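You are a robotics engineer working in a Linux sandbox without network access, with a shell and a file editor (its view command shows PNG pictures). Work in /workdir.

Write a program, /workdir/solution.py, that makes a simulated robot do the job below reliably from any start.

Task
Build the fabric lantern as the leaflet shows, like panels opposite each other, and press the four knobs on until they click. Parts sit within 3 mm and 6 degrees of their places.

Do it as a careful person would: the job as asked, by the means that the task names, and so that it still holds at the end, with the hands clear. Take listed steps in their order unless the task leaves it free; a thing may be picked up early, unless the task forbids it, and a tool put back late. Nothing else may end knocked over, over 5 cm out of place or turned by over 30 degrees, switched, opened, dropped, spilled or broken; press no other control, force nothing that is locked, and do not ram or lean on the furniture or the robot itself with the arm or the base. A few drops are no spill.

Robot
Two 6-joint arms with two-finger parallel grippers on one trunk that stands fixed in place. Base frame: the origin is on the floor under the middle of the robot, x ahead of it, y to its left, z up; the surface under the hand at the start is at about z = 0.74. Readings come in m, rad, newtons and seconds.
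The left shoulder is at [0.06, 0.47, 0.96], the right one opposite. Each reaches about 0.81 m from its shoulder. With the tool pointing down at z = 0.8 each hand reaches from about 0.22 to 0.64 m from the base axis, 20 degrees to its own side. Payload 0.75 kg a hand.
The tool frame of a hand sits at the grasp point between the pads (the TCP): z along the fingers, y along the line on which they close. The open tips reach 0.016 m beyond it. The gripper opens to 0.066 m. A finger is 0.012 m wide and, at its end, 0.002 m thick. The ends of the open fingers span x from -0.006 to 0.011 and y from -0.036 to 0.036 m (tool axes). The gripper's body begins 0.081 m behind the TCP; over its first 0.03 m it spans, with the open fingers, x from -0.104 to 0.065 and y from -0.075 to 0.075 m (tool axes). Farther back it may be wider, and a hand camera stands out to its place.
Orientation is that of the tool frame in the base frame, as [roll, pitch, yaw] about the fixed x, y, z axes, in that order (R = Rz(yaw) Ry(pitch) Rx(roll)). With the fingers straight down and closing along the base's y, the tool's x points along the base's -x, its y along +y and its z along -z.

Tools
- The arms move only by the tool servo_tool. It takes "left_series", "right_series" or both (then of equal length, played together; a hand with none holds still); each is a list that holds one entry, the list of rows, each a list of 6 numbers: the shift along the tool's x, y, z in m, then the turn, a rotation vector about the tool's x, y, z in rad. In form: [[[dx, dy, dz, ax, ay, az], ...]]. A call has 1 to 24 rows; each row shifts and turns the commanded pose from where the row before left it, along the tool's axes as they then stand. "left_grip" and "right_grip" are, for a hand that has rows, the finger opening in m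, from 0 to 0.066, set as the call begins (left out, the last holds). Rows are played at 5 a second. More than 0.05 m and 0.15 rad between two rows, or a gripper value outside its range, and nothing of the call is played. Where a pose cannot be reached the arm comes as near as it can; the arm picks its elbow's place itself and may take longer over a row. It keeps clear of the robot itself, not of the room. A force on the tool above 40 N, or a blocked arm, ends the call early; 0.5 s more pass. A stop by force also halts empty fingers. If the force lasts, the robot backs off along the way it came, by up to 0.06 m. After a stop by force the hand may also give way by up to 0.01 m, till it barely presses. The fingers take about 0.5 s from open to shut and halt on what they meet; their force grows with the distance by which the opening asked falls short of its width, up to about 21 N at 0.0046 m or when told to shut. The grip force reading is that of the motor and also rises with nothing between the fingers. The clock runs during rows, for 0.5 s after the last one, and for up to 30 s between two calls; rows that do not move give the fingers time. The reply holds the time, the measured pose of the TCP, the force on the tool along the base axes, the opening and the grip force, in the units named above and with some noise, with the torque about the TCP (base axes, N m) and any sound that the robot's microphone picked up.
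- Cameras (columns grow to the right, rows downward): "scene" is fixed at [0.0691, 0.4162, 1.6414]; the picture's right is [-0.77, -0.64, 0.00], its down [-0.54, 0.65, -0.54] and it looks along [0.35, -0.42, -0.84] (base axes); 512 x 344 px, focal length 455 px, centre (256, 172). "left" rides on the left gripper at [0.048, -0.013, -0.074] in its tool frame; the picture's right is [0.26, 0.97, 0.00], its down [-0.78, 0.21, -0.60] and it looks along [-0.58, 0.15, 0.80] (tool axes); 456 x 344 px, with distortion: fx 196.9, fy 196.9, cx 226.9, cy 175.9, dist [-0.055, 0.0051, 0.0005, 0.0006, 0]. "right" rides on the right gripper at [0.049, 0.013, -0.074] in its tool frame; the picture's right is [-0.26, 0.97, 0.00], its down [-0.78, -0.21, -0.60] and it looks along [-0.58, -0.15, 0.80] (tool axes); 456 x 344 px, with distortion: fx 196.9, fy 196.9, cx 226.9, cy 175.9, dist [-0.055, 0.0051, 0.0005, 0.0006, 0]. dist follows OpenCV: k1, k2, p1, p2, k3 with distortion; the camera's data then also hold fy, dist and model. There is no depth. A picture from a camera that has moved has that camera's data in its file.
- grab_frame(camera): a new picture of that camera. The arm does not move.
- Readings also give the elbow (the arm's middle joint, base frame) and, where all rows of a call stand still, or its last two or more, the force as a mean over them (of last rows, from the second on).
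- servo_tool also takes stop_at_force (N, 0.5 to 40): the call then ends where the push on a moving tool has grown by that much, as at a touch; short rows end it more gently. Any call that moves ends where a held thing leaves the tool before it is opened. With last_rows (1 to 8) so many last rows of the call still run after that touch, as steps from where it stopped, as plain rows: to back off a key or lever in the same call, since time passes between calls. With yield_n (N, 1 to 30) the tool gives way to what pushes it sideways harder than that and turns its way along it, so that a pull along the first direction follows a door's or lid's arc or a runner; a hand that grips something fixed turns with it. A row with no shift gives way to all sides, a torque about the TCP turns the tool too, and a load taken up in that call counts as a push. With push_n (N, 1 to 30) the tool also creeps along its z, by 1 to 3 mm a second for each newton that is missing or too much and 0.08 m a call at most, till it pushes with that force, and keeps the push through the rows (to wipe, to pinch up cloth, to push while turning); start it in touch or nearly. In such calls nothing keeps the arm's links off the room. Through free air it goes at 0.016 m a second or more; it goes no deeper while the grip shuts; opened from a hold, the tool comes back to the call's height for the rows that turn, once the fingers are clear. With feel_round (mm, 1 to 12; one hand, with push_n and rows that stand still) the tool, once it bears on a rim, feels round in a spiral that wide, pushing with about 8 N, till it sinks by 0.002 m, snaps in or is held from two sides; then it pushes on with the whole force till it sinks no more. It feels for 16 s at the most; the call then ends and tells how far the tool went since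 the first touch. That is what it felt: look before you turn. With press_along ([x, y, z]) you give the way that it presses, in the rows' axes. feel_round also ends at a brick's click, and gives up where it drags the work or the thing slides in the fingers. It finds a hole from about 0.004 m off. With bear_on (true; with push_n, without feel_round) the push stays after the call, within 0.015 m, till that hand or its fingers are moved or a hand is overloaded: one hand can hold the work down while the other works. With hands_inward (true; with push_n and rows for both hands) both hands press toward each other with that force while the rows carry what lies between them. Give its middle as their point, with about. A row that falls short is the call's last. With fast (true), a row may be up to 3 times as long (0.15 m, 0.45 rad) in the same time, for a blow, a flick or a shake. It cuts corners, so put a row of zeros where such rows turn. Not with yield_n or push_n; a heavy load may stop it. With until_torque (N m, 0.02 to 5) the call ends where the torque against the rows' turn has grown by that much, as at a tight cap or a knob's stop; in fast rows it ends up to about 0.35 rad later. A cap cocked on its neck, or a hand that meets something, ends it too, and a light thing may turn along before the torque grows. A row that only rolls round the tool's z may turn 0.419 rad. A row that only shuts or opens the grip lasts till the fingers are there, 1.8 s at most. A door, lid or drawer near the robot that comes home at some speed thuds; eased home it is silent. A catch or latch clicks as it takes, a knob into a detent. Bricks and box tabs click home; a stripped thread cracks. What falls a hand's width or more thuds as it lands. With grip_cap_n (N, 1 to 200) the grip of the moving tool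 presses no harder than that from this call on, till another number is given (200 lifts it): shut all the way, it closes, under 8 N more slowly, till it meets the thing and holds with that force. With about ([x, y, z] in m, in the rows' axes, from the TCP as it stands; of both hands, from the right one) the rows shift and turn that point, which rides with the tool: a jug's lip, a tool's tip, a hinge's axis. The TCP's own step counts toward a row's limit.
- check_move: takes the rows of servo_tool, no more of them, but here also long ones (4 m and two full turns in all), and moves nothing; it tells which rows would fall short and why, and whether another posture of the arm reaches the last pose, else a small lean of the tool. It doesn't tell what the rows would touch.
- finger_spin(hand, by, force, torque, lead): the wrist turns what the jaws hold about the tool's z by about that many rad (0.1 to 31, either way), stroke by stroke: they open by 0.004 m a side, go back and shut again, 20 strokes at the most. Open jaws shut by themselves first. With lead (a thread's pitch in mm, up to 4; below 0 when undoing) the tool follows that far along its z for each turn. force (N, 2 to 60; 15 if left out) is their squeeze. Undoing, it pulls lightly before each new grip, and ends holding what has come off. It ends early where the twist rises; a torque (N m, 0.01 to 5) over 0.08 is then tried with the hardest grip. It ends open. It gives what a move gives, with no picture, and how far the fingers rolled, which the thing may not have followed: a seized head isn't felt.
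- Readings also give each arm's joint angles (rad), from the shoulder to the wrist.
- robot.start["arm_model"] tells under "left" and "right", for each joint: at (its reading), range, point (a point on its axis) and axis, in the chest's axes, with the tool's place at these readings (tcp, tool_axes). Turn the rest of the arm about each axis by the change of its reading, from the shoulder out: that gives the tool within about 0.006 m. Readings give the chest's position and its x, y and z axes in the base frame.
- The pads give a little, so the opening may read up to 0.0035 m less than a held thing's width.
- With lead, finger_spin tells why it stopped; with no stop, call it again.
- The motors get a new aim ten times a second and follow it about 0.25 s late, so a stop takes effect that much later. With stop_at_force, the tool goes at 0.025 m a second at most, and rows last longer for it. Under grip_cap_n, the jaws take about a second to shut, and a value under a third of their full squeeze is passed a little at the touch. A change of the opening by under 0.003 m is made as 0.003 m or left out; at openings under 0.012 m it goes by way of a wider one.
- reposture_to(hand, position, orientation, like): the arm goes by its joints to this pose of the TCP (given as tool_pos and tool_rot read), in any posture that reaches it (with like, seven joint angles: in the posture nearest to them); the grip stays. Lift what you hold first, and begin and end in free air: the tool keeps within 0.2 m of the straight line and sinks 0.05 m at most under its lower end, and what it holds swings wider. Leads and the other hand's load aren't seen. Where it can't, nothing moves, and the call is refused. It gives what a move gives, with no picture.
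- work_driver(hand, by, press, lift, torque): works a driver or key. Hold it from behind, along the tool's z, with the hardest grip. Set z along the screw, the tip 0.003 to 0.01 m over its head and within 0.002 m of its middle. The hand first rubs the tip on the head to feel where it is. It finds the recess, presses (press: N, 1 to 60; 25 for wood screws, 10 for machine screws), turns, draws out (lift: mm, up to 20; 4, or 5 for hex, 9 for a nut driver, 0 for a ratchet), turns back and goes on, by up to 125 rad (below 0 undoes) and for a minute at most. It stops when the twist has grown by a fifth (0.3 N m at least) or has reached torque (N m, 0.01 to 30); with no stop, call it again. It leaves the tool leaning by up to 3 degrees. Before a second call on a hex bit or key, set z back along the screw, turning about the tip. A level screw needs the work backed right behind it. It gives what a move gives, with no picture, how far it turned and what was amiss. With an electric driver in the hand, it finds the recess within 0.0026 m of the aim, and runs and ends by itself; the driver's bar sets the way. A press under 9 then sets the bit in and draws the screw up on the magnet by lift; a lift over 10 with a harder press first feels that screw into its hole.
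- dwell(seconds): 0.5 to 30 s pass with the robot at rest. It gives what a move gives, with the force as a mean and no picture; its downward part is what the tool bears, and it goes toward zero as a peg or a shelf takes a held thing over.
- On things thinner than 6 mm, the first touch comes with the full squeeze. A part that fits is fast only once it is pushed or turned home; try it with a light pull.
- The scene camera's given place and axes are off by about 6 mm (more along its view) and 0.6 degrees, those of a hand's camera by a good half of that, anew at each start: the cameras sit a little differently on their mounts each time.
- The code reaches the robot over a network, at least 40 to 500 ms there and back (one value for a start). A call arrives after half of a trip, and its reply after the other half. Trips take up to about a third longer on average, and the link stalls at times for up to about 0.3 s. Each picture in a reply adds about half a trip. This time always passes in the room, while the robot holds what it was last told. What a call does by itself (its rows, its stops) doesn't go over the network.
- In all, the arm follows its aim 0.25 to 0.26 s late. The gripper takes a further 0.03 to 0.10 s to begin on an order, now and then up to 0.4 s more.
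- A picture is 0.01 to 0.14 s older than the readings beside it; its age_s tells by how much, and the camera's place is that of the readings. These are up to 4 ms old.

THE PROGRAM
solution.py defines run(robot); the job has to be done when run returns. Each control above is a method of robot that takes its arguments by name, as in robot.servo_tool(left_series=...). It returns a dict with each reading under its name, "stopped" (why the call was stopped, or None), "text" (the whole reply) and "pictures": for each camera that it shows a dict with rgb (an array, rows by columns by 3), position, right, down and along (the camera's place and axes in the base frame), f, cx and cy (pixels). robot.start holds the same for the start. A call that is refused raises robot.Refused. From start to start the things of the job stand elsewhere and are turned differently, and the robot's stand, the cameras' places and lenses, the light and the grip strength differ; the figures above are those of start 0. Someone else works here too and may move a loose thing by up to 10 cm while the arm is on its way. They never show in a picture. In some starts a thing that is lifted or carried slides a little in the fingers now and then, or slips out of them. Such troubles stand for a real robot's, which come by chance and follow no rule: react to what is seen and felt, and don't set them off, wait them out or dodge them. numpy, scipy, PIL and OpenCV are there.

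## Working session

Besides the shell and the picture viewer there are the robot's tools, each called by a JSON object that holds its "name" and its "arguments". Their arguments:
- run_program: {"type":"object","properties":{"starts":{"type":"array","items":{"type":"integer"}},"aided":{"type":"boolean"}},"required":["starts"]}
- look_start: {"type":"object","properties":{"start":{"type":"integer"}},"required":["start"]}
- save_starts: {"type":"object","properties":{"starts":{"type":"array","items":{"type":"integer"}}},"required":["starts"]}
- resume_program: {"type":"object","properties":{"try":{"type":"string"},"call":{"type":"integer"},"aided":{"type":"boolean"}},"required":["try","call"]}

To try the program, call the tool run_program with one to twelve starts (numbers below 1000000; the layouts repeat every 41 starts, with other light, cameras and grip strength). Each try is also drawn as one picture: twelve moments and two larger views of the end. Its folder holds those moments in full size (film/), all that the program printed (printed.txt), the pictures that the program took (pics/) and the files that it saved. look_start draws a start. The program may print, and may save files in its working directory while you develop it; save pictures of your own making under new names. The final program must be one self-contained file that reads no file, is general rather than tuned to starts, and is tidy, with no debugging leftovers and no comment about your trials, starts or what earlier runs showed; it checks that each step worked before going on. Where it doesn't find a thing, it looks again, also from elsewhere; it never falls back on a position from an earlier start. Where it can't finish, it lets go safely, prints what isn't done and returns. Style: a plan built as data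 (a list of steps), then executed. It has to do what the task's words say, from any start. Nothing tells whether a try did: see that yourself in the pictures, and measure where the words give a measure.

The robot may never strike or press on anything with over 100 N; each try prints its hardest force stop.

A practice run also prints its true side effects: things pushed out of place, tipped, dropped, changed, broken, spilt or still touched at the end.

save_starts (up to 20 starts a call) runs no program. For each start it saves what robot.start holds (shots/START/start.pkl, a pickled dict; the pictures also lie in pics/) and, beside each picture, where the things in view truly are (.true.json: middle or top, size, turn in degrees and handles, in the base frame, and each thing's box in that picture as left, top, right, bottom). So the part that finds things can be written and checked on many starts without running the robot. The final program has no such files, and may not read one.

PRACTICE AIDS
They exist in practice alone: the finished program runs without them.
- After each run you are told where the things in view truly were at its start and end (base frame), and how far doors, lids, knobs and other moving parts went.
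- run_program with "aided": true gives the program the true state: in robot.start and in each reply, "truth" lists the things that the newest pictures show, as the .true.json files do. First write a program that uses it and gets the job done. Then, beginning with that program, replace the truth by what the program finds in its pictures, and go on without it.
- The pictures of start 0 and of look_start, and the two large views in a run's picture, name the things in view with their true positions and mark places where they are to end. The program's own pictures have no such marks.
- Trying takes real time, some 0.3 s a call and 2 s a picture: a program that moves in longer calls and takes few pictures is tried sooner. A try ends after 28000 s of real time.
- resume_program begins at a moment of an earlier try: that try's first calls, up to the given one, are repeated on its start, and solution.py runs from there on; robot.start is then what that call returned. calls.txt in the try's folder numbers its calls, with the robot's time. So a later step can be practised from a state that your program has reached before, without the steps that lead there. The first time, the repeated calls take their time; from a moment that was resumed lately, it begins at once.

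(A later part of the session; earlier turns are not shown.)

```bash
cd /workdir && cat src/e_finding.py src/f_world.py
```

```text
# ---------------------------------------------------------------------------------------- finding things

KIT = {TOP: 1, BASE: 1, PANEL_RACK: 1, POST_RACK: 1, CUP: 1, CANDLE: 1, KNOB: 4}
RIDERS = {POST_RACK: [Body(POST, pose((x * MM, 0, 24 * MM))) for x in (-78, -26, 26, 78)],
          PANEL_RACK: [Body(kind, pose((x * MM, 0, 6 * MM), (0, 0, QUARTER)))
                       for kind, x in zip(2 * PANELS, (-72, -24, 24, 72))]}
AREA = np.array([[0.17, -0.66], [0.70, 0.56]])
GRID = np.array([[(x, y, TABLE) for y in np.arange(*AREA[:, 1], 0.025)] for x in np.arange(*AREA[:, 0], 0.025)])
CELLS = GRID.reshape(-1, 3)


class Template:
    """A resting shape in rough: groups of points of one material each, and a ring of table around them."""

    def __init__(self, kind, rest):
        self.kind, self.rest = kind, rest
        steps = np.linspace(-1, 1, 40) * (kind.radius + 0.012)
        spots = np.array(list(itertools.product(steps, steps, [0]))) + apply(rest, kind.middle) * [1, 1, 0]
        near, _, material, _, rough = cast([Body(kind, up(-50) @ rest)], spots - [0, 0, 50])
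        inner = spots[near > 0] + np.outer(50 - 50 / near[near > 0], [0, 0, 1])
        groups = [(m, inner[material[near > 0] == m]) for m in set(material[(near > 0) & ~rough])]
        for rider in {rider for rider, _ in RIDERS.get(kind, ())}:
            groups.append((rider.solids[-1].material, [T[:3, 3] + [0, 0, z * MM] for z in range(70, 130, 5)
                                                       for other, T in RIDERS[kind] if other is rider]))
        distance = cdist(spots[:, :2], inner[:, :2])
        ring = np.flatnonzero(abs(distance.min(1) - 0.006 - 0.04 * kind.radius) < 0.002 + 0.02 * kind.radius)
        ring = RANDOM.choice(ring, 24, replace=False)
        raised = spots[ring] + inner[distance[ring].argmin(1)] * [0, 0, 1]
        self.points = np.vstack([spots[ring], raised, *(RANDOM.choice(points, 24) for _, points in groups)])
        self.materials = np.repeat([GREEN, GREEN, *(m for m, _ in groups)], 24)

    @staticmethod
    def placed(points, places):
        """Points of the shape when it lies at places, each given as x, y and yaw."""
        turned = (points[..., 0] + 1j * points[..., 1]) * np.exp(1j * places[..., 2])
        return np.stack(np.broadcast_arrays(turned.real + places[..., 0], turned.imag + places[..., 1],
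                                            points[..., 2] + TABLE), -1)

    def score(self, picture, camera, free, places):
        pixels = picture.project(np.float32(apply(inv(camera), self.placed(self.points, places[:, None]))))
        cue, bare = picture.cue(self.materials, pixels), sample(picture.cues[GREEN], pixels)
        cue = np.where(self.materials == GREEN, cue, 0.1 + 0.7 * cue + 0.2 * (1 - bare))
        cue = np.where(picture.shows(pixels) & (sample(free, pixels) > 0), cue, 0.35).reshape(len(places), -1, 24)
        ring, groups = cue[:, :2].max(1).mean(1), cue[:, 2:].mean(2)
        inside = np.all((places[:, :2] > AREA[0]) & (places[:, :2] < AREA[1]), 1)
        return inside * ring**0.4 * groups.prod(1) ** (0.6 / groups.shape[1])

    def guesses(self, picture, camera, free, most):
        """Poses on the table at which the shape covers free pixels of its colour, the best first."""
        material = self.kind.solids[0].material
        near_table = cv2.dilate(np.uint8(picture.cues[GREEN] > 0.6), np.ones((21, 21)))
        pixels = np.argwhere((picture.cues[material] > 0.6) & free & near_table)[:, ::-1]
        if len(pixels) < 12:
            return
        rays = picture.rays(RANDOM.choice(pixels, 2000)) @ camera[:3, :3].T
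        places = np.outer(RANDOM.uniform(-np.pi, np.pi, 2000), [0, 0, 1])
        anchors = self.placed(RANDOM.choice(self.points[self.materials == material], 2000), places) - camera[:3, 3]
        places[:, :2] = (rays * (anchors[:, 2:] / np.minimum(rays[:, 2:], -1e-3)) - anchors)[:, :2]
        scores = self.score(picture, camera, free, places)
        for _ in range(most):
            if scores.max() < 0.4:
                return
            place = places[scores.argmax()]
            scores[norm((places - place)[:, :2], axis=1) < 0.025] = 0
            for width in (0.2, 0.15, 0.1, 0.06, 0.03):
                tries = place + width * RANDOM.normal(size=(100, 3)) * [self.kind.radius, self.kind.radius, 1]
                tries[0] = place
                results = self.score(picture, camera, free, tries)
                place = tries[results > results.max() - 0.01].mean(0)
            if results.max() > 0.52:
                yield on_table(*place) @ self.rest


def groove_clues(picture, camera, bodies, T):
    """For each side of a post: +1 where a dark groove shows, -1 where the side is plain, else 0."""
    strips = MM * np.array([[9.2, y, z] for z in range(15, 136, 8) for y in np.linspace(-6, 6, 9)])
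    clues = np.zeros(4)
    for side in range(4):
        pixels, shows = in_view(picture, camera, bodies, apply(T @ turn_z(side * QUARTER), strips))
        pixels = pixels.reshape(-1, 9, 2)[shows.reshape(-1, 9).all(1)]
        if len(pixels) > 4:
            across = unit(pixels[-1, 4] - pixels[0, 4])[::-1] * [1, -1]
            if abs((pixels[:, -1] - pixels[:, 0]) @ across).mean() > 5.5:
                light = sample(picture.cues[LIGHT], pixels).mean(0)
                clues[side] = np.sign(min(light[:3].max(), light[6:].max()) - light[3:6].min() - 0.13)
    return clues


def fabric_clue(picture, camera, bodies, T):
    """Up to +1 where a panel's fabric shows red, down to -1 where it shows cream."""
    spots = MM * np.array(list(itertools.product(range(-24, 25, 12), (-1, 1), range(30, 115, 14))))
    pixels, shows = in_view(picture, camera, bodies, apply(T, spots))
    if shows.sum() < 10 or cv2.contourArea(cv2.convexHull(np.float32(pixels[shows]))) < 150:
        return 0
    return (sample(picture.cues[RED], pixels[shows]) - sample(picture.cues[CREAM], pixels[shows])).mean()


# ------------------------------------------------------------------------------------------------- world

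class World:
    """All frames with their joint covariance, and the things that are known to be there."""

    def __init__(self):
        self.covariance = np.zeros((0, 0))
        self.frames, self.things, self.arms = [], [], []
        self.templates = [Template(kind, np.eye(4)) for kind in KIT]
        self.unseen = np.ones(len(CELLS))
        self.is_table, self.is_paper = np.zeros((2, len(CELLS)), bool)
        self.leaflet = CELLS[:0]
        self.looks = 0

    def allot(self, frame, deviation):
        slot = slice(len(self.covariance), len(self.covariance) + len(deviation))
        self.covariance = np.pad(self.covariance, (0, len(deviation)))
        self.covariance[slot, slot] = np.diag(np.square(deviation))
        self.frames.append(frame)
        return slot

    def fade(self, frame, keep):
        self.covariance[frame.slot] *= keep
        self.covariance[:, frame.slot] *= keep

    def add(self, kind, parent, local, deviation, about=None):
        thing = Thing(self, kind, parent, local, np.zeros(6))
        thing.loosen(deviation, about)
        self.things.append(thing)
        return thing

    def forget(self, thing):
        """Gives a thing up as lost; the search for it will begin around its last place."""
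        self.things = [other for other in self.things if not other.rides_on(thing)]
        self.unseen = np.maximum(self.unseen, 0.1 + np.exp(-(norm((CELLS - thing.middle)[:, :2], axis=1) / 0.13) ** 2))

    def all(self, *kinds):
        return [thing for thing in self.things if thing.kind in kinds]

    def bodies(self, *leave_out):
        return [thing.body for thing in self.things if not any(map(thing.rides_on, leave_out))]

    def relation(self, frame, viewer):
        """The frame's pose as the viewer has it, that pose's slopes by the state, and its covariance."""
        H = adjoint(inv(frame.pose)) @ (frame.motion() - viewer.motion())
        return inv(viewer.pose) @ frame.pose, H, H @ self.covariance @ H.T

    def absorb(self, frame, camera, match):
        """The Kalman update for a measured pose of the frame in the camera."""
        floor = np.diag(np.repeat([0.0005 * norm(match.pose[:3, 3]), 0.001], 3) ** 2)
        information = np.linalg.solve(np.eye(6) + match.information @ floor, match.information)
        total = np.zeros(len(self.covariance))
        for _ in range(3):
            X, H, S = self.relation(frame, camera)
            gain = self.covariance @ H.T @ np.linalg.solve(np.eye(6) + information @ S, information)
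            change = gain @ (twist_of(inv(X) @ match.pose) + H @ total) - total
            total += change
            for each in self.frames:
                each.correct(change[each.slot])
            if abs(change).max() < 0.004:
                break
        self.covariance -= gain @ (H @ self.covariance)
        self.covariance = (self.covariance + self.covariance.T) / 2

    def scene(self, arm, leave_out=None):
        """All that the arm's camera may see."""
        return [t.body for t in self.things if t is not leave_out] + arm.bodies()[:1] + arm.other.bodies()

    def matcher(self, arm, picture, kind, leave_out=None, riders=()):
        back = inv(arm.camera.pose)
        return Matcher(picture, back[:3, 2], kind, [Body(k, back @ T) for k, T in self.scene(arm, leave_out)], riders)

    def track(self, arm, picture, thing):
        """Measures a known thing anew, or counts a miss where it should show and does not."""
        if thing.kind in PANELS and not thing.identified:
            self.read_fabric(arm, picture, thing)
        X, _, S = self.relation(thing, arm.camera)
        matcher = self.matcher(arm, picture, thing.kind, thing)
        match = matcher.fit(X, S)
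        if match is None or match.count < 6:
            return
        if match.quality < 0.8 and not thing.seat:
            play, about = thing.play(6, 0.07)
            A = adjoint(inv(thing.pose) @ about) * play
            wider = matcher.fit(X, S + A @ A.T)
            gain = (wider.quality - match.quality) * min(wider.count, match.count)
            if wider.quality > max(0.75, match.quality + 0.15) and gain > 4 and wider.share > 0.3 and wider.colour > 0.4:
                thing.loosen(play, about)
                match = wider
        if match.quality > 0.6 + 0.2 * (match.share < 0.3) and match.colour > 0.2:
            self.absorb(thing, arm.camera, match)
            thing.seen, thing.sightings, thing.misses = self.looks, thing.sightings + 1, 0
            if thing.kind is POST and not thing.identified:
                self.read_grooves(arm, picture, thing)
        elif match.share > 0.5 and match.colour < 0.35:
            thing.misses += 1 if matcher.likeness(X)[0] < 0.4 else 0.3

    def read_fabric(self, arm, picture, panel):
        panel.clues += fabric_clue(picture, arm.camera.pose, self.scene(arm), panel.pose)
        if abs(panel.clues[0]) > 0.2:
            panel.kind = RED_PANEL if panel.clues[0] > 0 else CREAM_PANEL
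        panel.identified = abs(panel.clues[0]) > 0.9

    def read_grooves(self, arm, picture, post):
        clues = post.clues + groove_clues(picture, arm.camera.pose, self.scene(arm), post.pose)
        turns = max(range(4), key=lambda k: np.roll(clues, -k) @ [1, 1, -1, -1])
        post.rename_sides(turn_z(turns * QUARTER))
        post.clues = np.roll(clues, -turns)
        post.identified = min(post.clues[:2] - post.clues[2:]) > 0

    def unexplained(self, arm, picture):
        """A mask of the pixels that show nothing known."""
        grid = np.dstack(np.meshgrid(*(np.arange(1.5, size, 4) for size in picture.size)))
        near = cast(self.matcher(arm, picture, None).others, picture.rays(grid.reshape(-1, 2)))[0]
        free = cv2.resize(np.uint8(near == 0).reshape(grid.shape[:2]), picture.size, interpolation=cv2.INTER_NEAREST)
        return cv2.erode(free, np.ones((3, 3)))

    def admit(self, arm, picture, kind, T):
        """Adds a thing near the guessed pose if the picture bears it out."""
        deviation = spread(3 + 0.06 * kind.radius / MM, 0.1, 0.001, 0.1 * (kind.folds > 0 or tilt(T) > 0.5))
        about = pose(apply(T, kind.middle))
        A, H = adjoint(inv(T) @ about) * deviation, adjoint(inv(T)) @ arm.camera.motion()
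        matcher = self.matcher(arm, picture, kind, riders=RIDERS.get(kind, ()))
        X = inv(arm.camera.pose) @ T
        S = H @ self.covariance @ H.T + 100 * A @ A.T
        sideways = matcher.slopes(X, np.array([kind.middle] * 2), np.eye(2))
        held = np.vstack([sideways / norm(sideways @ A, axis=1)[:, None], 10 * adjoint(T)[5]])
        S -= S @ held.T @ np.linalg.solve(np.eye(3) + held @ S @ held.T, held @ S)
        match = matcher.fit(X, (S + S.T) / 2)
        if match is None or match.colour < 0.7 or match.share < 0.5:
            return False
        within, around = matcher.likeness(match.pose)
        if within + match.colour < 1.6 + 0.1 * (kind in RIDERS) or around < 0.65:
            return False
        if any(gap(Body(kind, T), body, 0) < -8 * MM for body in self.bodies()):
            return False
        thing = self.add(kind, None, T, 10 * deviation * [1, 1, 0.1, 0.1, 0.1, 0.5], about)
        self.absorb(thing, arm.camera, match)
        thing.seen, thing.sightings = self.looks, 1
        for rider, local in RIDERS.get(kind, ()):
            lean = [0, 0, 0, 0.05 * (rider in PANELS), 0, 0]
            self.add(rider, thing, local, spread(1.2, 0.3, 0.004, 0.02) + lean)
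        return True

    def discover(self, arm, picture):
        free = None
        for template in self.templates:
            missing = KIT.get(template.kind, 4) - len(self.all(template.kind))
            if missing > 0:
                free = self.unexplained(arm, picture) if free is None else free
                for T in template.guesses(picture, arm.camera.pose, free, missing + 2):
                    if missing and self.admit(arm, picture, template.kind, T):
                        missing, free = missing - 1, None

    def observe(self, arm, picture):
        self.looks += 1
        if arm.opening > 15 * MM:
            X, _, S = self.relation(arm.hand, arm.camera)
            match = Matcher(picture, np.zeros(3), finger_shapes(FINGER_EDGES, arm.opening, False), []).fit(X, S)
            if match and match.colour > 0.4:
                arm.finger_looks += 1
                self.absorb(arm.hand, arm.camera, match._replace(information=match.information / arm.finger_looks))
        eye = arm.camera.pose[:3, 3]
        for thing in sorted(self.things, key=lambda t: norm(t.middle - eye) / t.kind.radius):
            self.track(arm, picture, thing)
        for thing in self.things:
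            built_in = any(part.seat and part.rides_on(thing) for part in self.things)
            if thing.misses >= 2 - (thing.sightings == 1) and not built_in and not thing.holder:
                self.forget(thing)
        self.discover(arm, picture)
        pixels, shows = in_view(picture, arm.camera.pose, self.scene(arm), CELLS)
        self.unseen *= 1 - shows * sharpness(eye, CELLS)
        self.is_table |= shows & (sample(picture.cues[GREEN], pixels) > 0.8)
        self.is_paper |= shows & (sample(picture.cues[WHITE], pixels) > 0.7)
        paper = np.uint8(self.is_paper & ~self.is_table & (CELLS[:, 0] > 0.55)).reshape(GRID.shape[:2])
        self.leaflet = GRID[cv2.morphologyEx(paper, cv2.MORPH_OPEN, np.ones((1, 3))) > 0]


def sharpness(eye, cells):
    """The chance that a small thing on these cells of the table is noticed from the eye."""
    return np.clip(2.2 - 4 * norm(cells - eye, axis=1), 0, 0.75)


class Room:
    """What a moving arm has to keep clear of: bodies, the robot's stand, a floor and the leaning leaflet."""

    def __init__(self, world, bodies, floor=TABLE):
        self.bodies, self.floor, self.leaflet = [*bodies, Body(STAND, on_table(0, 0))], floor, world.leaflet[:, :2]
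        self.middles = np.array([apply(T, kind.middle) for kind, T in self.bodies])
        self.radii = np.array([kind.radius for kind, _ in self.bodies])

    def clearance(self, body, enough):
        points = apply(body.pose, body.kind.points)
        enough = min(enough, points[:, 2].min() - self.floor)
        feet = points[:, :2] - np.outer(points[:, 2] - TABLE, [0.55, 0])
        enough = min(enough, cdist(feet[feet[:, 0] > 0.53], self.leaflet).min(initial=1) - 0.015)
        distances = norm(self.middles - apply(body.pose, body.kind.middle), axis=1) - self.radii - body.kind.radius
        for number in np.flatnonzero(distances < max(enough, 0)):
            enough = gap(body, self.bodies[number], enough)
        return enough
```

```bash
cd /workdir && cat src/g_arm.py src/h_planning.py
```

```text
# -------------------------------------------------------------------------------------------------- arms

WANDER = spread(0.35, 0.35, 0.0015, 0.0015)
LEVERS = np.array([0.6, 0.6, 0.45, 0.3, 0.3, 0.11])
STIFFNESS = np.array([45, 250, 227, 45, 120, 18])
# By how much a command leads a falling and a rising joint, and how that grows with the joint's load.
LEAD = 1e-3 * np.array([[-5, 0, 0, -2.6, -2, -4.3], [5, 0, 0, 2, 0.4, 6.3]])
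LEAD_BY_LOAD = 1e-3 * np.array([[0, -4.4, -5.3, -18, -13, 0], [0, -1.1, -1.15, -18, -13, 0]])
LEAST_STROKE = 1e-3 * np.array([5, 5, 7, 3, 3, 8])
WIDE_OPEN, MARGIN = 0.066, 0.015


class Linkage(Frame):
    """An arm's joints. Its state: the offsets of the joints and of the mount, flex under load, link lengths."""

    def __init__(self, world, side):
        deviation = [*[0.02] * 3, *[0.045] * 3, *spread(5, 5, 0.008, 0), 0, 0.0015, 0.003, 0.02, 0.02, 0, 1.5 * MM, 1.5 * MM]
        super().__init__(world, None, np.eye(4), deviation)
        self.side, self.q, self.errors, self.slopes = side, np.zeros(6), np.zeros(len(deviation)), None

    def mount(self, errors):
        return pose(shoulder(self.side)) @ nudge(errors[6:12]) @ pose(-shoulder(self.side))

    def offsets(self, q, errors):
        return errors[:6] + errors[12:18] * gravity_load(self.side, q)

    def frames(self, q, errors):
        return self.mount(errors) @ arm_frames(self.side, q + self.offsets(q, errors), errors[18:])

    def solve(self, T):
        q = inverse(self.side, inv(self.mount(self.errors)) @ T, self.errors[18:])
        return q - self.offsets(q - self.errors[:6], self.errors)

    def move(self, q):
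        self.q, self.slopes = q, None
        self.correct(0)

    def correct(self, change):
        self.errors += change
        self.local = self.frames(self.q, self.errors)[1]

    def own_motion(self):
        if self.slopes is None:
            self.slopes = derivative(lambda errors: self.frames(self.q, errors)[1], self.errors)
        return self.slopes


class Arm:
    """One arm. Joint angles q are as the motors read them; poses are where the hand truly is."""

    def __init__(self, robot, world, name):
        self.robot, self.world, self.name, self.side = robot, world, name, 1 if name == "left" else -1
        self.links = Linkage(world, self.side)
        self.flange = Frame(world, self.links, np.eye(4), spread(1, 1.5, 0.004, 0))
        self.hand = Frame(world, self.flange, np.eye(4), WANDER)
        self.read(robot.start)
        self.mounts = [inv(self.reading) @ self.camera_reading(robot.start["pictures"][name])]
        self.camera = Frame(world, self.hand, self.mounts[0], spread(3, 4, 0.005, 0.005))
        self.picture, self.finger_looks = None, 0
        self.command, self.way, self.extra_lead = None, np.zeros(6), np.zeros((2, 6))
        self.held, self.held_opening, self.clicks = None, 0, 0
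        self.parking = inverse(self.side, pose((0.29, 0.45 * self.side, 1.08)) @ TOOL_DOWN)
        world.arms.append(self)

    @property
    def other(self):
        return next(arm for arm in self.world.arms if arm is not self)

    @property
    def q(self):
        return self.links.q

    def solve(self, T):
        return self.links.solve(T @ inv(self.flange.local @ self.hand.local))

    def bodies(self, q=None, opening=None):
        """Fingers, gripper and forearm."""
        fore, tool = self.links.frames(self.q if q is None else q, self.links.errors)
        hand = tool @ self.flange.local @ self.hand.local
        fingers = finger_hull(round((self.opening if opening is None else opening) / MM))
        return [Body(fingers, hand), Body(GRIPPER_BODY, hand), Body(FOREARM_SHAPE, fore)]

    # Sensing

    @staticmethod
    def camera_reading(data):
        axes = np.array([data["right"], data["down"], data["along"]]).T
        return pose(data["position"], Rotation.from_matrix(axes).as_rotvec())

    def read(self, reply):
        """Merges the readings of the joints with those of the tool."""
        turn = Rotation.from_euler("xyz", reply[self.name + "_tool_rot"]).as_rotvec()
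        q = np.delete(reply[self.name + "_joint angles"], 2)
        weights = np.repeat([3.5, 0.35], 3)
        J = weights[:, None] * derivative(functools.partial(forward, self.side), q)
        miss = weights * twist_of(inv(forward(self.side, q)) @ pose(reply[self.name + "_tool_pos"], turn))
        self.arrive(q + np.linalg.solve(J.T @ J + np.eye(6), J.T @ miss))
        self.reading, self.opening = forward(self.side, self.q), reply[self.name + "_opening"]

    def arrive(self, q):
        """Takes over joint angles. What the arm's model does not explain is forgotten as the arm moves on."""
        keep = 0.97 * np.exp(-norm(q - self.q) / 0.5)
        self.links.move(q)
        self.hand.local = nudge(keep * twist_of(self.hand.local))
        self.world.fade(self.hand, keep)
        self.hand.loosen(WANDER * np.sqrt(1 - keep**2), self.hand.pose @ up(-0.1))

    def see(self, data):
        reading = self.camera_reading(data)
        self.mounts.append(inv(self.reading) @ reading)
        mount = self.mounts[0] @ nudge(np.median([twist_of(inv(self.mounts[0]) @ T) for T in self.mounts[:12]], 0))
        self.arrive(inverse(self.side, reading @ inv(mount)))
        self.picture = Picture(data, self.picture.table_colour if self.picture else (135, 152, 130))
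        self.world.observe(self, self.picture)

    def look(self):
        self.see(self.robot.grab_frame(camera=self.name)["pictures"][self.name])

    # Moving

    def lead(self, q, way):
        """How far the command must lead the joints to move them the given way: +1, -1, or 0 to stay."""
        falling, rising = LEAD + LEAD_BY_LOAD * gravity_load(self.side, q) + self.extra_lead
        return falling + (rising - falling) * (way + 1) / 2

    def rows_to(self, command, pace=1.0):
        """The rows that take the command to the given one along a straight line of the joints."""
        for parts in itertools.count(1):
            poses = [forward(self.side, q) for q in np.linspace(self.command, command, parts + 1)]
            rows = np.array([twist_of(inv(A) @ B) for A, B in zip(poses, poses[1:])])
            if max(norm(rows[:, :3], axis=1).max() / 0.048, norm(rows[:, 3:], axis=1).max() / 0.145) < pace:
                self.command = command
                return rows.tolist()

    def send(self, rows, **options):
        for first in range(0, len(rows), 24):
            reply = self.robot.servo_tool(**{self.name + "_series": [rows[first:first + 24]]}, **options)
            for arm in self.world.arms:
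                arm.read(reply)
            self.clicks += "click" in reply["text"]
            cut_short = reply["stopped"] or "out of reach" in reply["text"]
            if cut_short:
                self.command = self.q
            if self.held and self.opening < self.held_opening / 2:
                self.drop()
            if cut_short:
                raise Trouble(f"the {self.name} arm was stopped: {reply['stopped'] or 'out of reach'}")

    def drop(self):
        thing, self.held = self.held, None
        self.world.forget(thing)
        raise Trouble(f"the {thing.kind.name} slipped out of the fingers")

    def take_command(self):
        """Sets the commanded pose outright, since rows only shift it."""
        self.command = self.q + self.lead(self.q, 0)
        T = forward(self.side, self.command)
        self.read(self.robot.reposture_to(hand=self.name, position=T[:3, 3].tolist(),
                                          orientation=Rotation.from_matrix(T[:3, :3]).as_euler("xyz").tolist(),
                                          like=np.insert(self.command, 2, 0).tolist()))

    def drive(self, corners, pace, learning):
        """Moves the joints through the corners, taking up their friction first wherever they turn round.

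        The share `learning` of what they miss the goal by is added to their leads.
        """
        rows, start = [], self.q
        for goal in corners:
            before, self.way = self.way, np.where(abs(goal - start) > 0.002, np.sign(goal - start), self.way)
            if np.any(self.way != before) or (rows and pace > 0.5):
                rows += self.rows_to(start + self.lead(start, self.way))
            rows += self.rows_to(goal + self.lead(goal, self.way), pace)
            start = goal
        self.send(rows + [[0.0] * 6])
        self.extra_lead += learning * (start - self.q).clip(-0.012, 0.012) * [self.way < 0, self.way > 0]

    def line_to(self, T, point):
        """The corners that take the hand to T and a point that rides on it along a straight line."""
        start, goal = self.hand.pose @ point, T @ point
        parts = 1 + int(norm(goal[:3, 3] - start[:3, 3]) / 0.022)
        corners = [self.solve(between(start, goal, (k + 1) / parts) @ inv(point)) for k in range(parts)]
        if np.any(abs(np.diff([self.q, *corners], axis=0)) > 0.7):
            raise Trouble("the way leads out of the arm's reach")
        return corners

    def aim(self, T, point=GRIP_POINT, touching=False):
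        corners = self.line_to(T, point)
        self.drive(corners, 0.08 if touching and len(corners) == 1 else 0.25, 0 if touching else 0.25)

    def settle(self, T, point, along, tolerance):
        """Comes to T by a short stroke along a direction, repeated until the point ends near enough to its line."""
        goal = self.solve(T)
        stroke = goal - self.solve(pose(-0.01 * along) @ T)
        stroke = np.copysign(np.maximum(abs(stroke), LEAST_STROKE), stroke)
        for learning in (0.6, 0.5, 0.4, 0.3):
            run_up = self.line_to(pose(-0.01 * along) @ T, point)[:-1]
            self.drive([*run_up, *(goal - share * stroke for share in (1, 0.6, 0.3, 0))], 0.25, learning)
            miss = ((self.hand.pose - T) @ point)[:3, 3]
            if norm(np.cross(miss, along)) < tolerance and abs(miss @ along) < 2 * MM:
                return

    def push(self, T, force):
        """Presses down with the force; the hand is to stay at T."""
        q = self.solve(T)
        torque = -force * self.reading[2, :3] @ derivative(lambda q: forward(self.side, q) @ GRIP_POINT, q)[:3]
        self.way = np.clip(torque / STIFFNESS / 0.01, -1, 1)
        self.send(self.rows_to(q + self.lead(q, self.way) + torque / STIFFNESS, 0.15) + [[0.0] * 6])

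    def grip(self, opening):
        self.send([[0.0] * 6], **{self.name + "_grip": float(opening)})

    # Finding a way

    def spare(self, room, q, enough, opening=None):
        """The room left around fingers, gripper, forearm and load, beyond what their shapes may be off."""
        bodies = self.bodies(q, opening)
        if self.held and opening is None:
            bodies.append(Body(self.held.kind, bodies[0].pose @ self.held.local))
        return [room.clearance(body, enough + off) - off for body, off in zip(bodies, np.array([2, 7, 10, 2]) * MM)]

    def room(self):
        """Where things are still to be found, the arm stays above their height."""
        missing = [0.19 if kind in RIDERS else 0.06 for kind in (POST_RACK, PANEL_RACK, TOP, CANDLE)
                   if not self.world.all(kind)]
        return Room(self.world, self.world.bodies(self.hand) + self.other.bodies(), TABLE + max(missing, default=0))

    def posture_above(self, q):
        """A random posture near q, with the hand either drawn up and back or swung up by the shoulder."""
        if RANDOM.random() < 0.3:
            shift = RANDOM.normal([0, 0, 0.05], 0.025)
            return inverse(self.side, pose(shift) @ forward(self.side, q) @ up(RANDOM.uniform(-0.06, 0)))
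        return q + RANDOM.uniform(0.1, 1) * RANDOM.normal([0, -0.5, 0.15, 0, 0, 0], [0.2, 0.2, 0.3, 0.1, 0.25, 0.2])

    def route(self, goal, margin):
        """The corners of a way to the goal that keeps the margin, except near a tight end; or None."""
        room, ends = self.room(), np.array([self.q, goal])
        at_ends = np.array([self.spare(room, q, 2 * margin) for q in ends]) - 2 * MM

        @functools.lru_cache(maxsize=None)
        def is_free(a, b):
            gone, length = 0, abs(nodes[b] - nodes[a]) @ LEVERS
            while gone < length:
                q = nodes[a] + (nodes[b] - nodes[a]) * gone / length
                needed = (at_ends.T + 5 * margin * abs(ends - q) @ LEVERS).min(1, initial=margin)
                spare = (self.spare(room, q, 0.05) - needed).min()
                if spare < 0:
                    return False
                gone += spare + 0.8 * margin
            return True

        nodes = list(ends)
        for count in (0, 40, 80, 120):
            for end in RANDOM.choice(ends, count):
                q = self.posture_above(end)
                if within_limits(q) and min(self.spare(room, q, 2 * margin)) > margin:
                    nodes.append(q)
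            lengths = cdist(nodes * LEVERS, nodes * LEVERS) + 0.1
            while (after := dijkstra(lengths, indices=1, return_predecessors=True)[1])[0] >= 0:
                path = [0]
                while path[-1] != 1:
                    path.append(after[path[-1]])
                blocked = next((edge for edge in zip(path, path[1:]) if not is_free(*sorted(edge))), None)
                if blocked is None:
                    return [nodes[number] for number in path[1:]]
                lengths[blocked] = lengths[blocked[::-1]] = np.inf
        return None

    def travel(self, goal):
        corners = self.route(goal, MARGIN)
        if corners is None and not self.other.held and goal is not self.parking:
            self.other.park()
        corners = corners or self.route(goal, 0.7 * MARGIN) or self.route(goal, 0.25 * MARGIN)
        if corners is None:
            raise Trouble(f"the {self.name} arm has no free way")
        self.drive(corners, 0.8 if self.held else 1.0, 0.2)

    def park(self):
        if abs(self.q - self.parking).max() > 0.05:
            self.travel(self.parking)

    def make_way_for(self, bodies):
        if any(gap(own, body, 0.06) < 0.06 for own in self.bodies() for body in bodies):
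            self.park()


# ---------------------------------------------------------------------------------------------- planning

STANDOFF, LIFT = 0.042, 0.03
Handling = namedtuple("Handling", "width opening entry hover grasps")
Carry = namedtuple("Carry", "cost thing arm grasp goal")
View = namedtuple("View", "value arm q")


def grasps(height, yaws, leans, rolls=(0,), out=0):
    """Hand poses in a thing's frame, each with a cost for its slant. Angles are in degrees here."""
    return [((lean / 25) ** 2 + (roll / 25) ** 2,
             turn_z(np.radians(yaw)) @ pose((0, out * MM, height * MM)) @ turn_x(np.radians(roll))
             @ turn_y(-np.radians(lean)) @ TOOL_DOWN @ inv(GRIP_POINT))
            for yaw, lean, roll in itertools.product(range(0, 360, 360 // yaws), leans, rolls)]


# In mm: the width between the fingers, their opening around it, and the heights above its seat
# at which the part begins to enter and at which it is clear of everything.
HANDLING = {
    BASE: Handling(45, 60, 0, 0, [grasp for out in (-45.5, 45.5)
                                  for grasp in grasps(22, 4, range(-24, 25, 8), range(-18, 19, 9), out)]),
    CUP: Handling(44, 62, 6, 20, grasps(14, 18, range(-30, 41, 10))),
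    CANDLE: Handling(36, 56, 17, 31, grasps(30, 18, range(-30, 51, 10))),
    POST: Handling(18, 34, 16, 30, [(cost + extra, T) for height, extra in ((130, 1.5), (105, 0))
                                    for cost, T in grasps(height, 4, range(-45, 46, 5))]),
    RED_PANEL: Handling(5, 24, 140, 173, grasps(130, 2, range(-35, 36, 5))),
    TOP: Handling(10, 34, 19, 33, grasps(49, 2, range(-24, 25, 6), range(-30, 31, 6))),
    KNOB: Handling(21.6, 40, 11, 25, grasps(9.5, 18, range(-32, 41, 8))),
}
HANDLING[CREAM_PANEL] = HANDLING[RED_PANEL]


def turnings(kind, T):
    """The poses in which a thing looks the same as at T."""
    count = kind.folds or 18
    return [T @ turn_z(2 * np.pi * k / count) for k in range(count)]


def stations(T, rise):
    """The hand's poses around a grasp at T: backed off along the fingers, and raised with the thing."""
    return [T, up(rise) @ T, T @ up(-STANDOFF), T @ up(-STANDOFF / 2), up(rise / 2) @ T]


def strain(q):
    """A cost for postures in which the arm is hard to steer."""
    if not within_limits(q):
        return np.inf
    return 2 * (max(0.95 - q[2], 0) / 0.35) ** 2 + (q[3] / 0.7) ** 2 + (max(0.6 - q[4], 0) / 0.3) ** 2 + (q[5] / 2.5) ** 2


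def by_pose(function):
    """Remembers the results of function(arm, T, rise)."""
    known = {}

    def remembered(arm, T, rise):
        key = arm, rise, (T.round(5) + 0.0).tobytes()
        if key not in known:
            known[key] = function(arm, T, rise)
        return known[key]
    return remembered


def plan_carry(world, thing, goals, hover, slid=False, whim=0.0):
    """The cheapest way for one arm to bring the thing to one of the goals, given as (cost, pose), or None.

    With whim, chance has a say, so that a second attempt differs from the first.
    """
    handling, room, lift = HANDLING[thing.kind], Room(world, world.bodies(thing)), 0 if slid else LIFT

    @by_pose
    def awkward(arm, T, rise):
        cost = strain(arm.solve(T))
        return cost if cost == np.inf else max(cost, *(strain(arm.solve(S)) for S in stations(T, rise)[1:3]))

    @by_pose
    def crowded(arm, T, rise):
        spare = np.full(3, MARGIN)
        for S in stations(T, rise):
            spare = np.minimum(spare, arm.spare(room, arm.solve(S), MARGIN, handling.opening * MM))
            if spare.min() < 0:
                return np.inf
        return 3 * ((1 - spare / MARGIN) ** 2).sum()

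    start, options = thing.pose, []
    for arm, (cost, grasp) in itertools.product(world.arms, handling.grasps):
        cost += awkward(arm, start @ grasp, lift) + whim * RANDOM.random()
        if cost < np.inf:
            options += [Carry(cost + extra + awkward(arm, goal @ grasp, hover), thing, arm, grasp, goal)
                        for extra, goal in goals]
    best = Carry(np.inf, *[None] * 4)
    for option in sorted(options, key=lambda carry: carry.cost):
        cost, _, arm, grasp, goal = option
        if cost >= best.cost:
            break
        for share in (0, 1, 0.5, 0.25, 0.75) if slid else (0, 1):
            if cost < best.cost:
                cost += crowded(arm, (between(start, goal, share) if share < 1 else goal) @ grasp, hover if share else lift)
        if cost < best.cost:
            best = option._replace(cost=cost)
    return best if best.arm else None


def plan_view(world, arms, points, worth, distances, bodies=None):
    """The arm and posture that show most of the points; worth(eye) rates each point from a camera's place.

    The bodies stand for the other arm where that is going to move.
    """
    others = {arm: world.bodies(arm.other.hand) + (bodies or arm.other.bodies()) for arm in arms}
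    rooms = {arm: Room(world, others[arm], arm.room().floor) for arm in arms}

    def better(best, arm, q):
        if strain(q) > 9:
            return best
        fingers = arm.bodies(q)[0]
        camera = fingers.pose @ arm.camera.local
        values = worth(camera[:3, 3]) / (1 + 0.15 * np.sqrt(abs(q - arm.q) @ LEVERS))
        if values.sum() <= best.value or fingers.pose[0, 3] > 0.57:
            return best
        pixels, shows = in_view(arm.picture, camera, [fingers, *others[arm]], points)
        value = values @ (shows * (0.6 + 0.4 * arm.picture.shows(pixels, 40)))
        return View(value, arm, q) if value > best.value and min(arm.spare(rooms[arm], q, 0.03)) > 0.025 else best

    best, wanted = View(0, None, None), worth(None)
    for arm in arms:
        best = better(best, arm, arm.q) if bodies else best
        for target in RANDOM.choice(points, 600 if bodies else 150, p=wanted / wanted.sum()):
            best = better(best, arm, view_of(arm, target, RANDOM.uniform(*distances)))
    for _ in range(150 if bodies else 40):
        if best.arm:
            best = better(best, best.arm, best.q + RANDOM.normal(0, 0.025, 6) / LEVERS)
    return best.arm, best.q


def view_of(arm, target, distance):
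    """A random posture in which the arm's camera faces the target."""
    outward = target - shoulder(arm.side)
    yaw = np.arctan2(outward[1], outward[0])
    turn = turn_z(yaw + RANDOM.normal(0, 0.6)) @ turn_y(RANDOM.uniform(-1.7, 0.1)) @ TOOL_DOWN
    sight = unit(np.array([RANDOM.normal(0, 0.2), RANDOM.normal(-0.15, 0.2), 1]))
    return arm.solve(pose(target) @ turn @ turn_z(RANDOM.normal(0, 0.7)) @ pose(-apply(arm.camera.local, distance * sight)))
```

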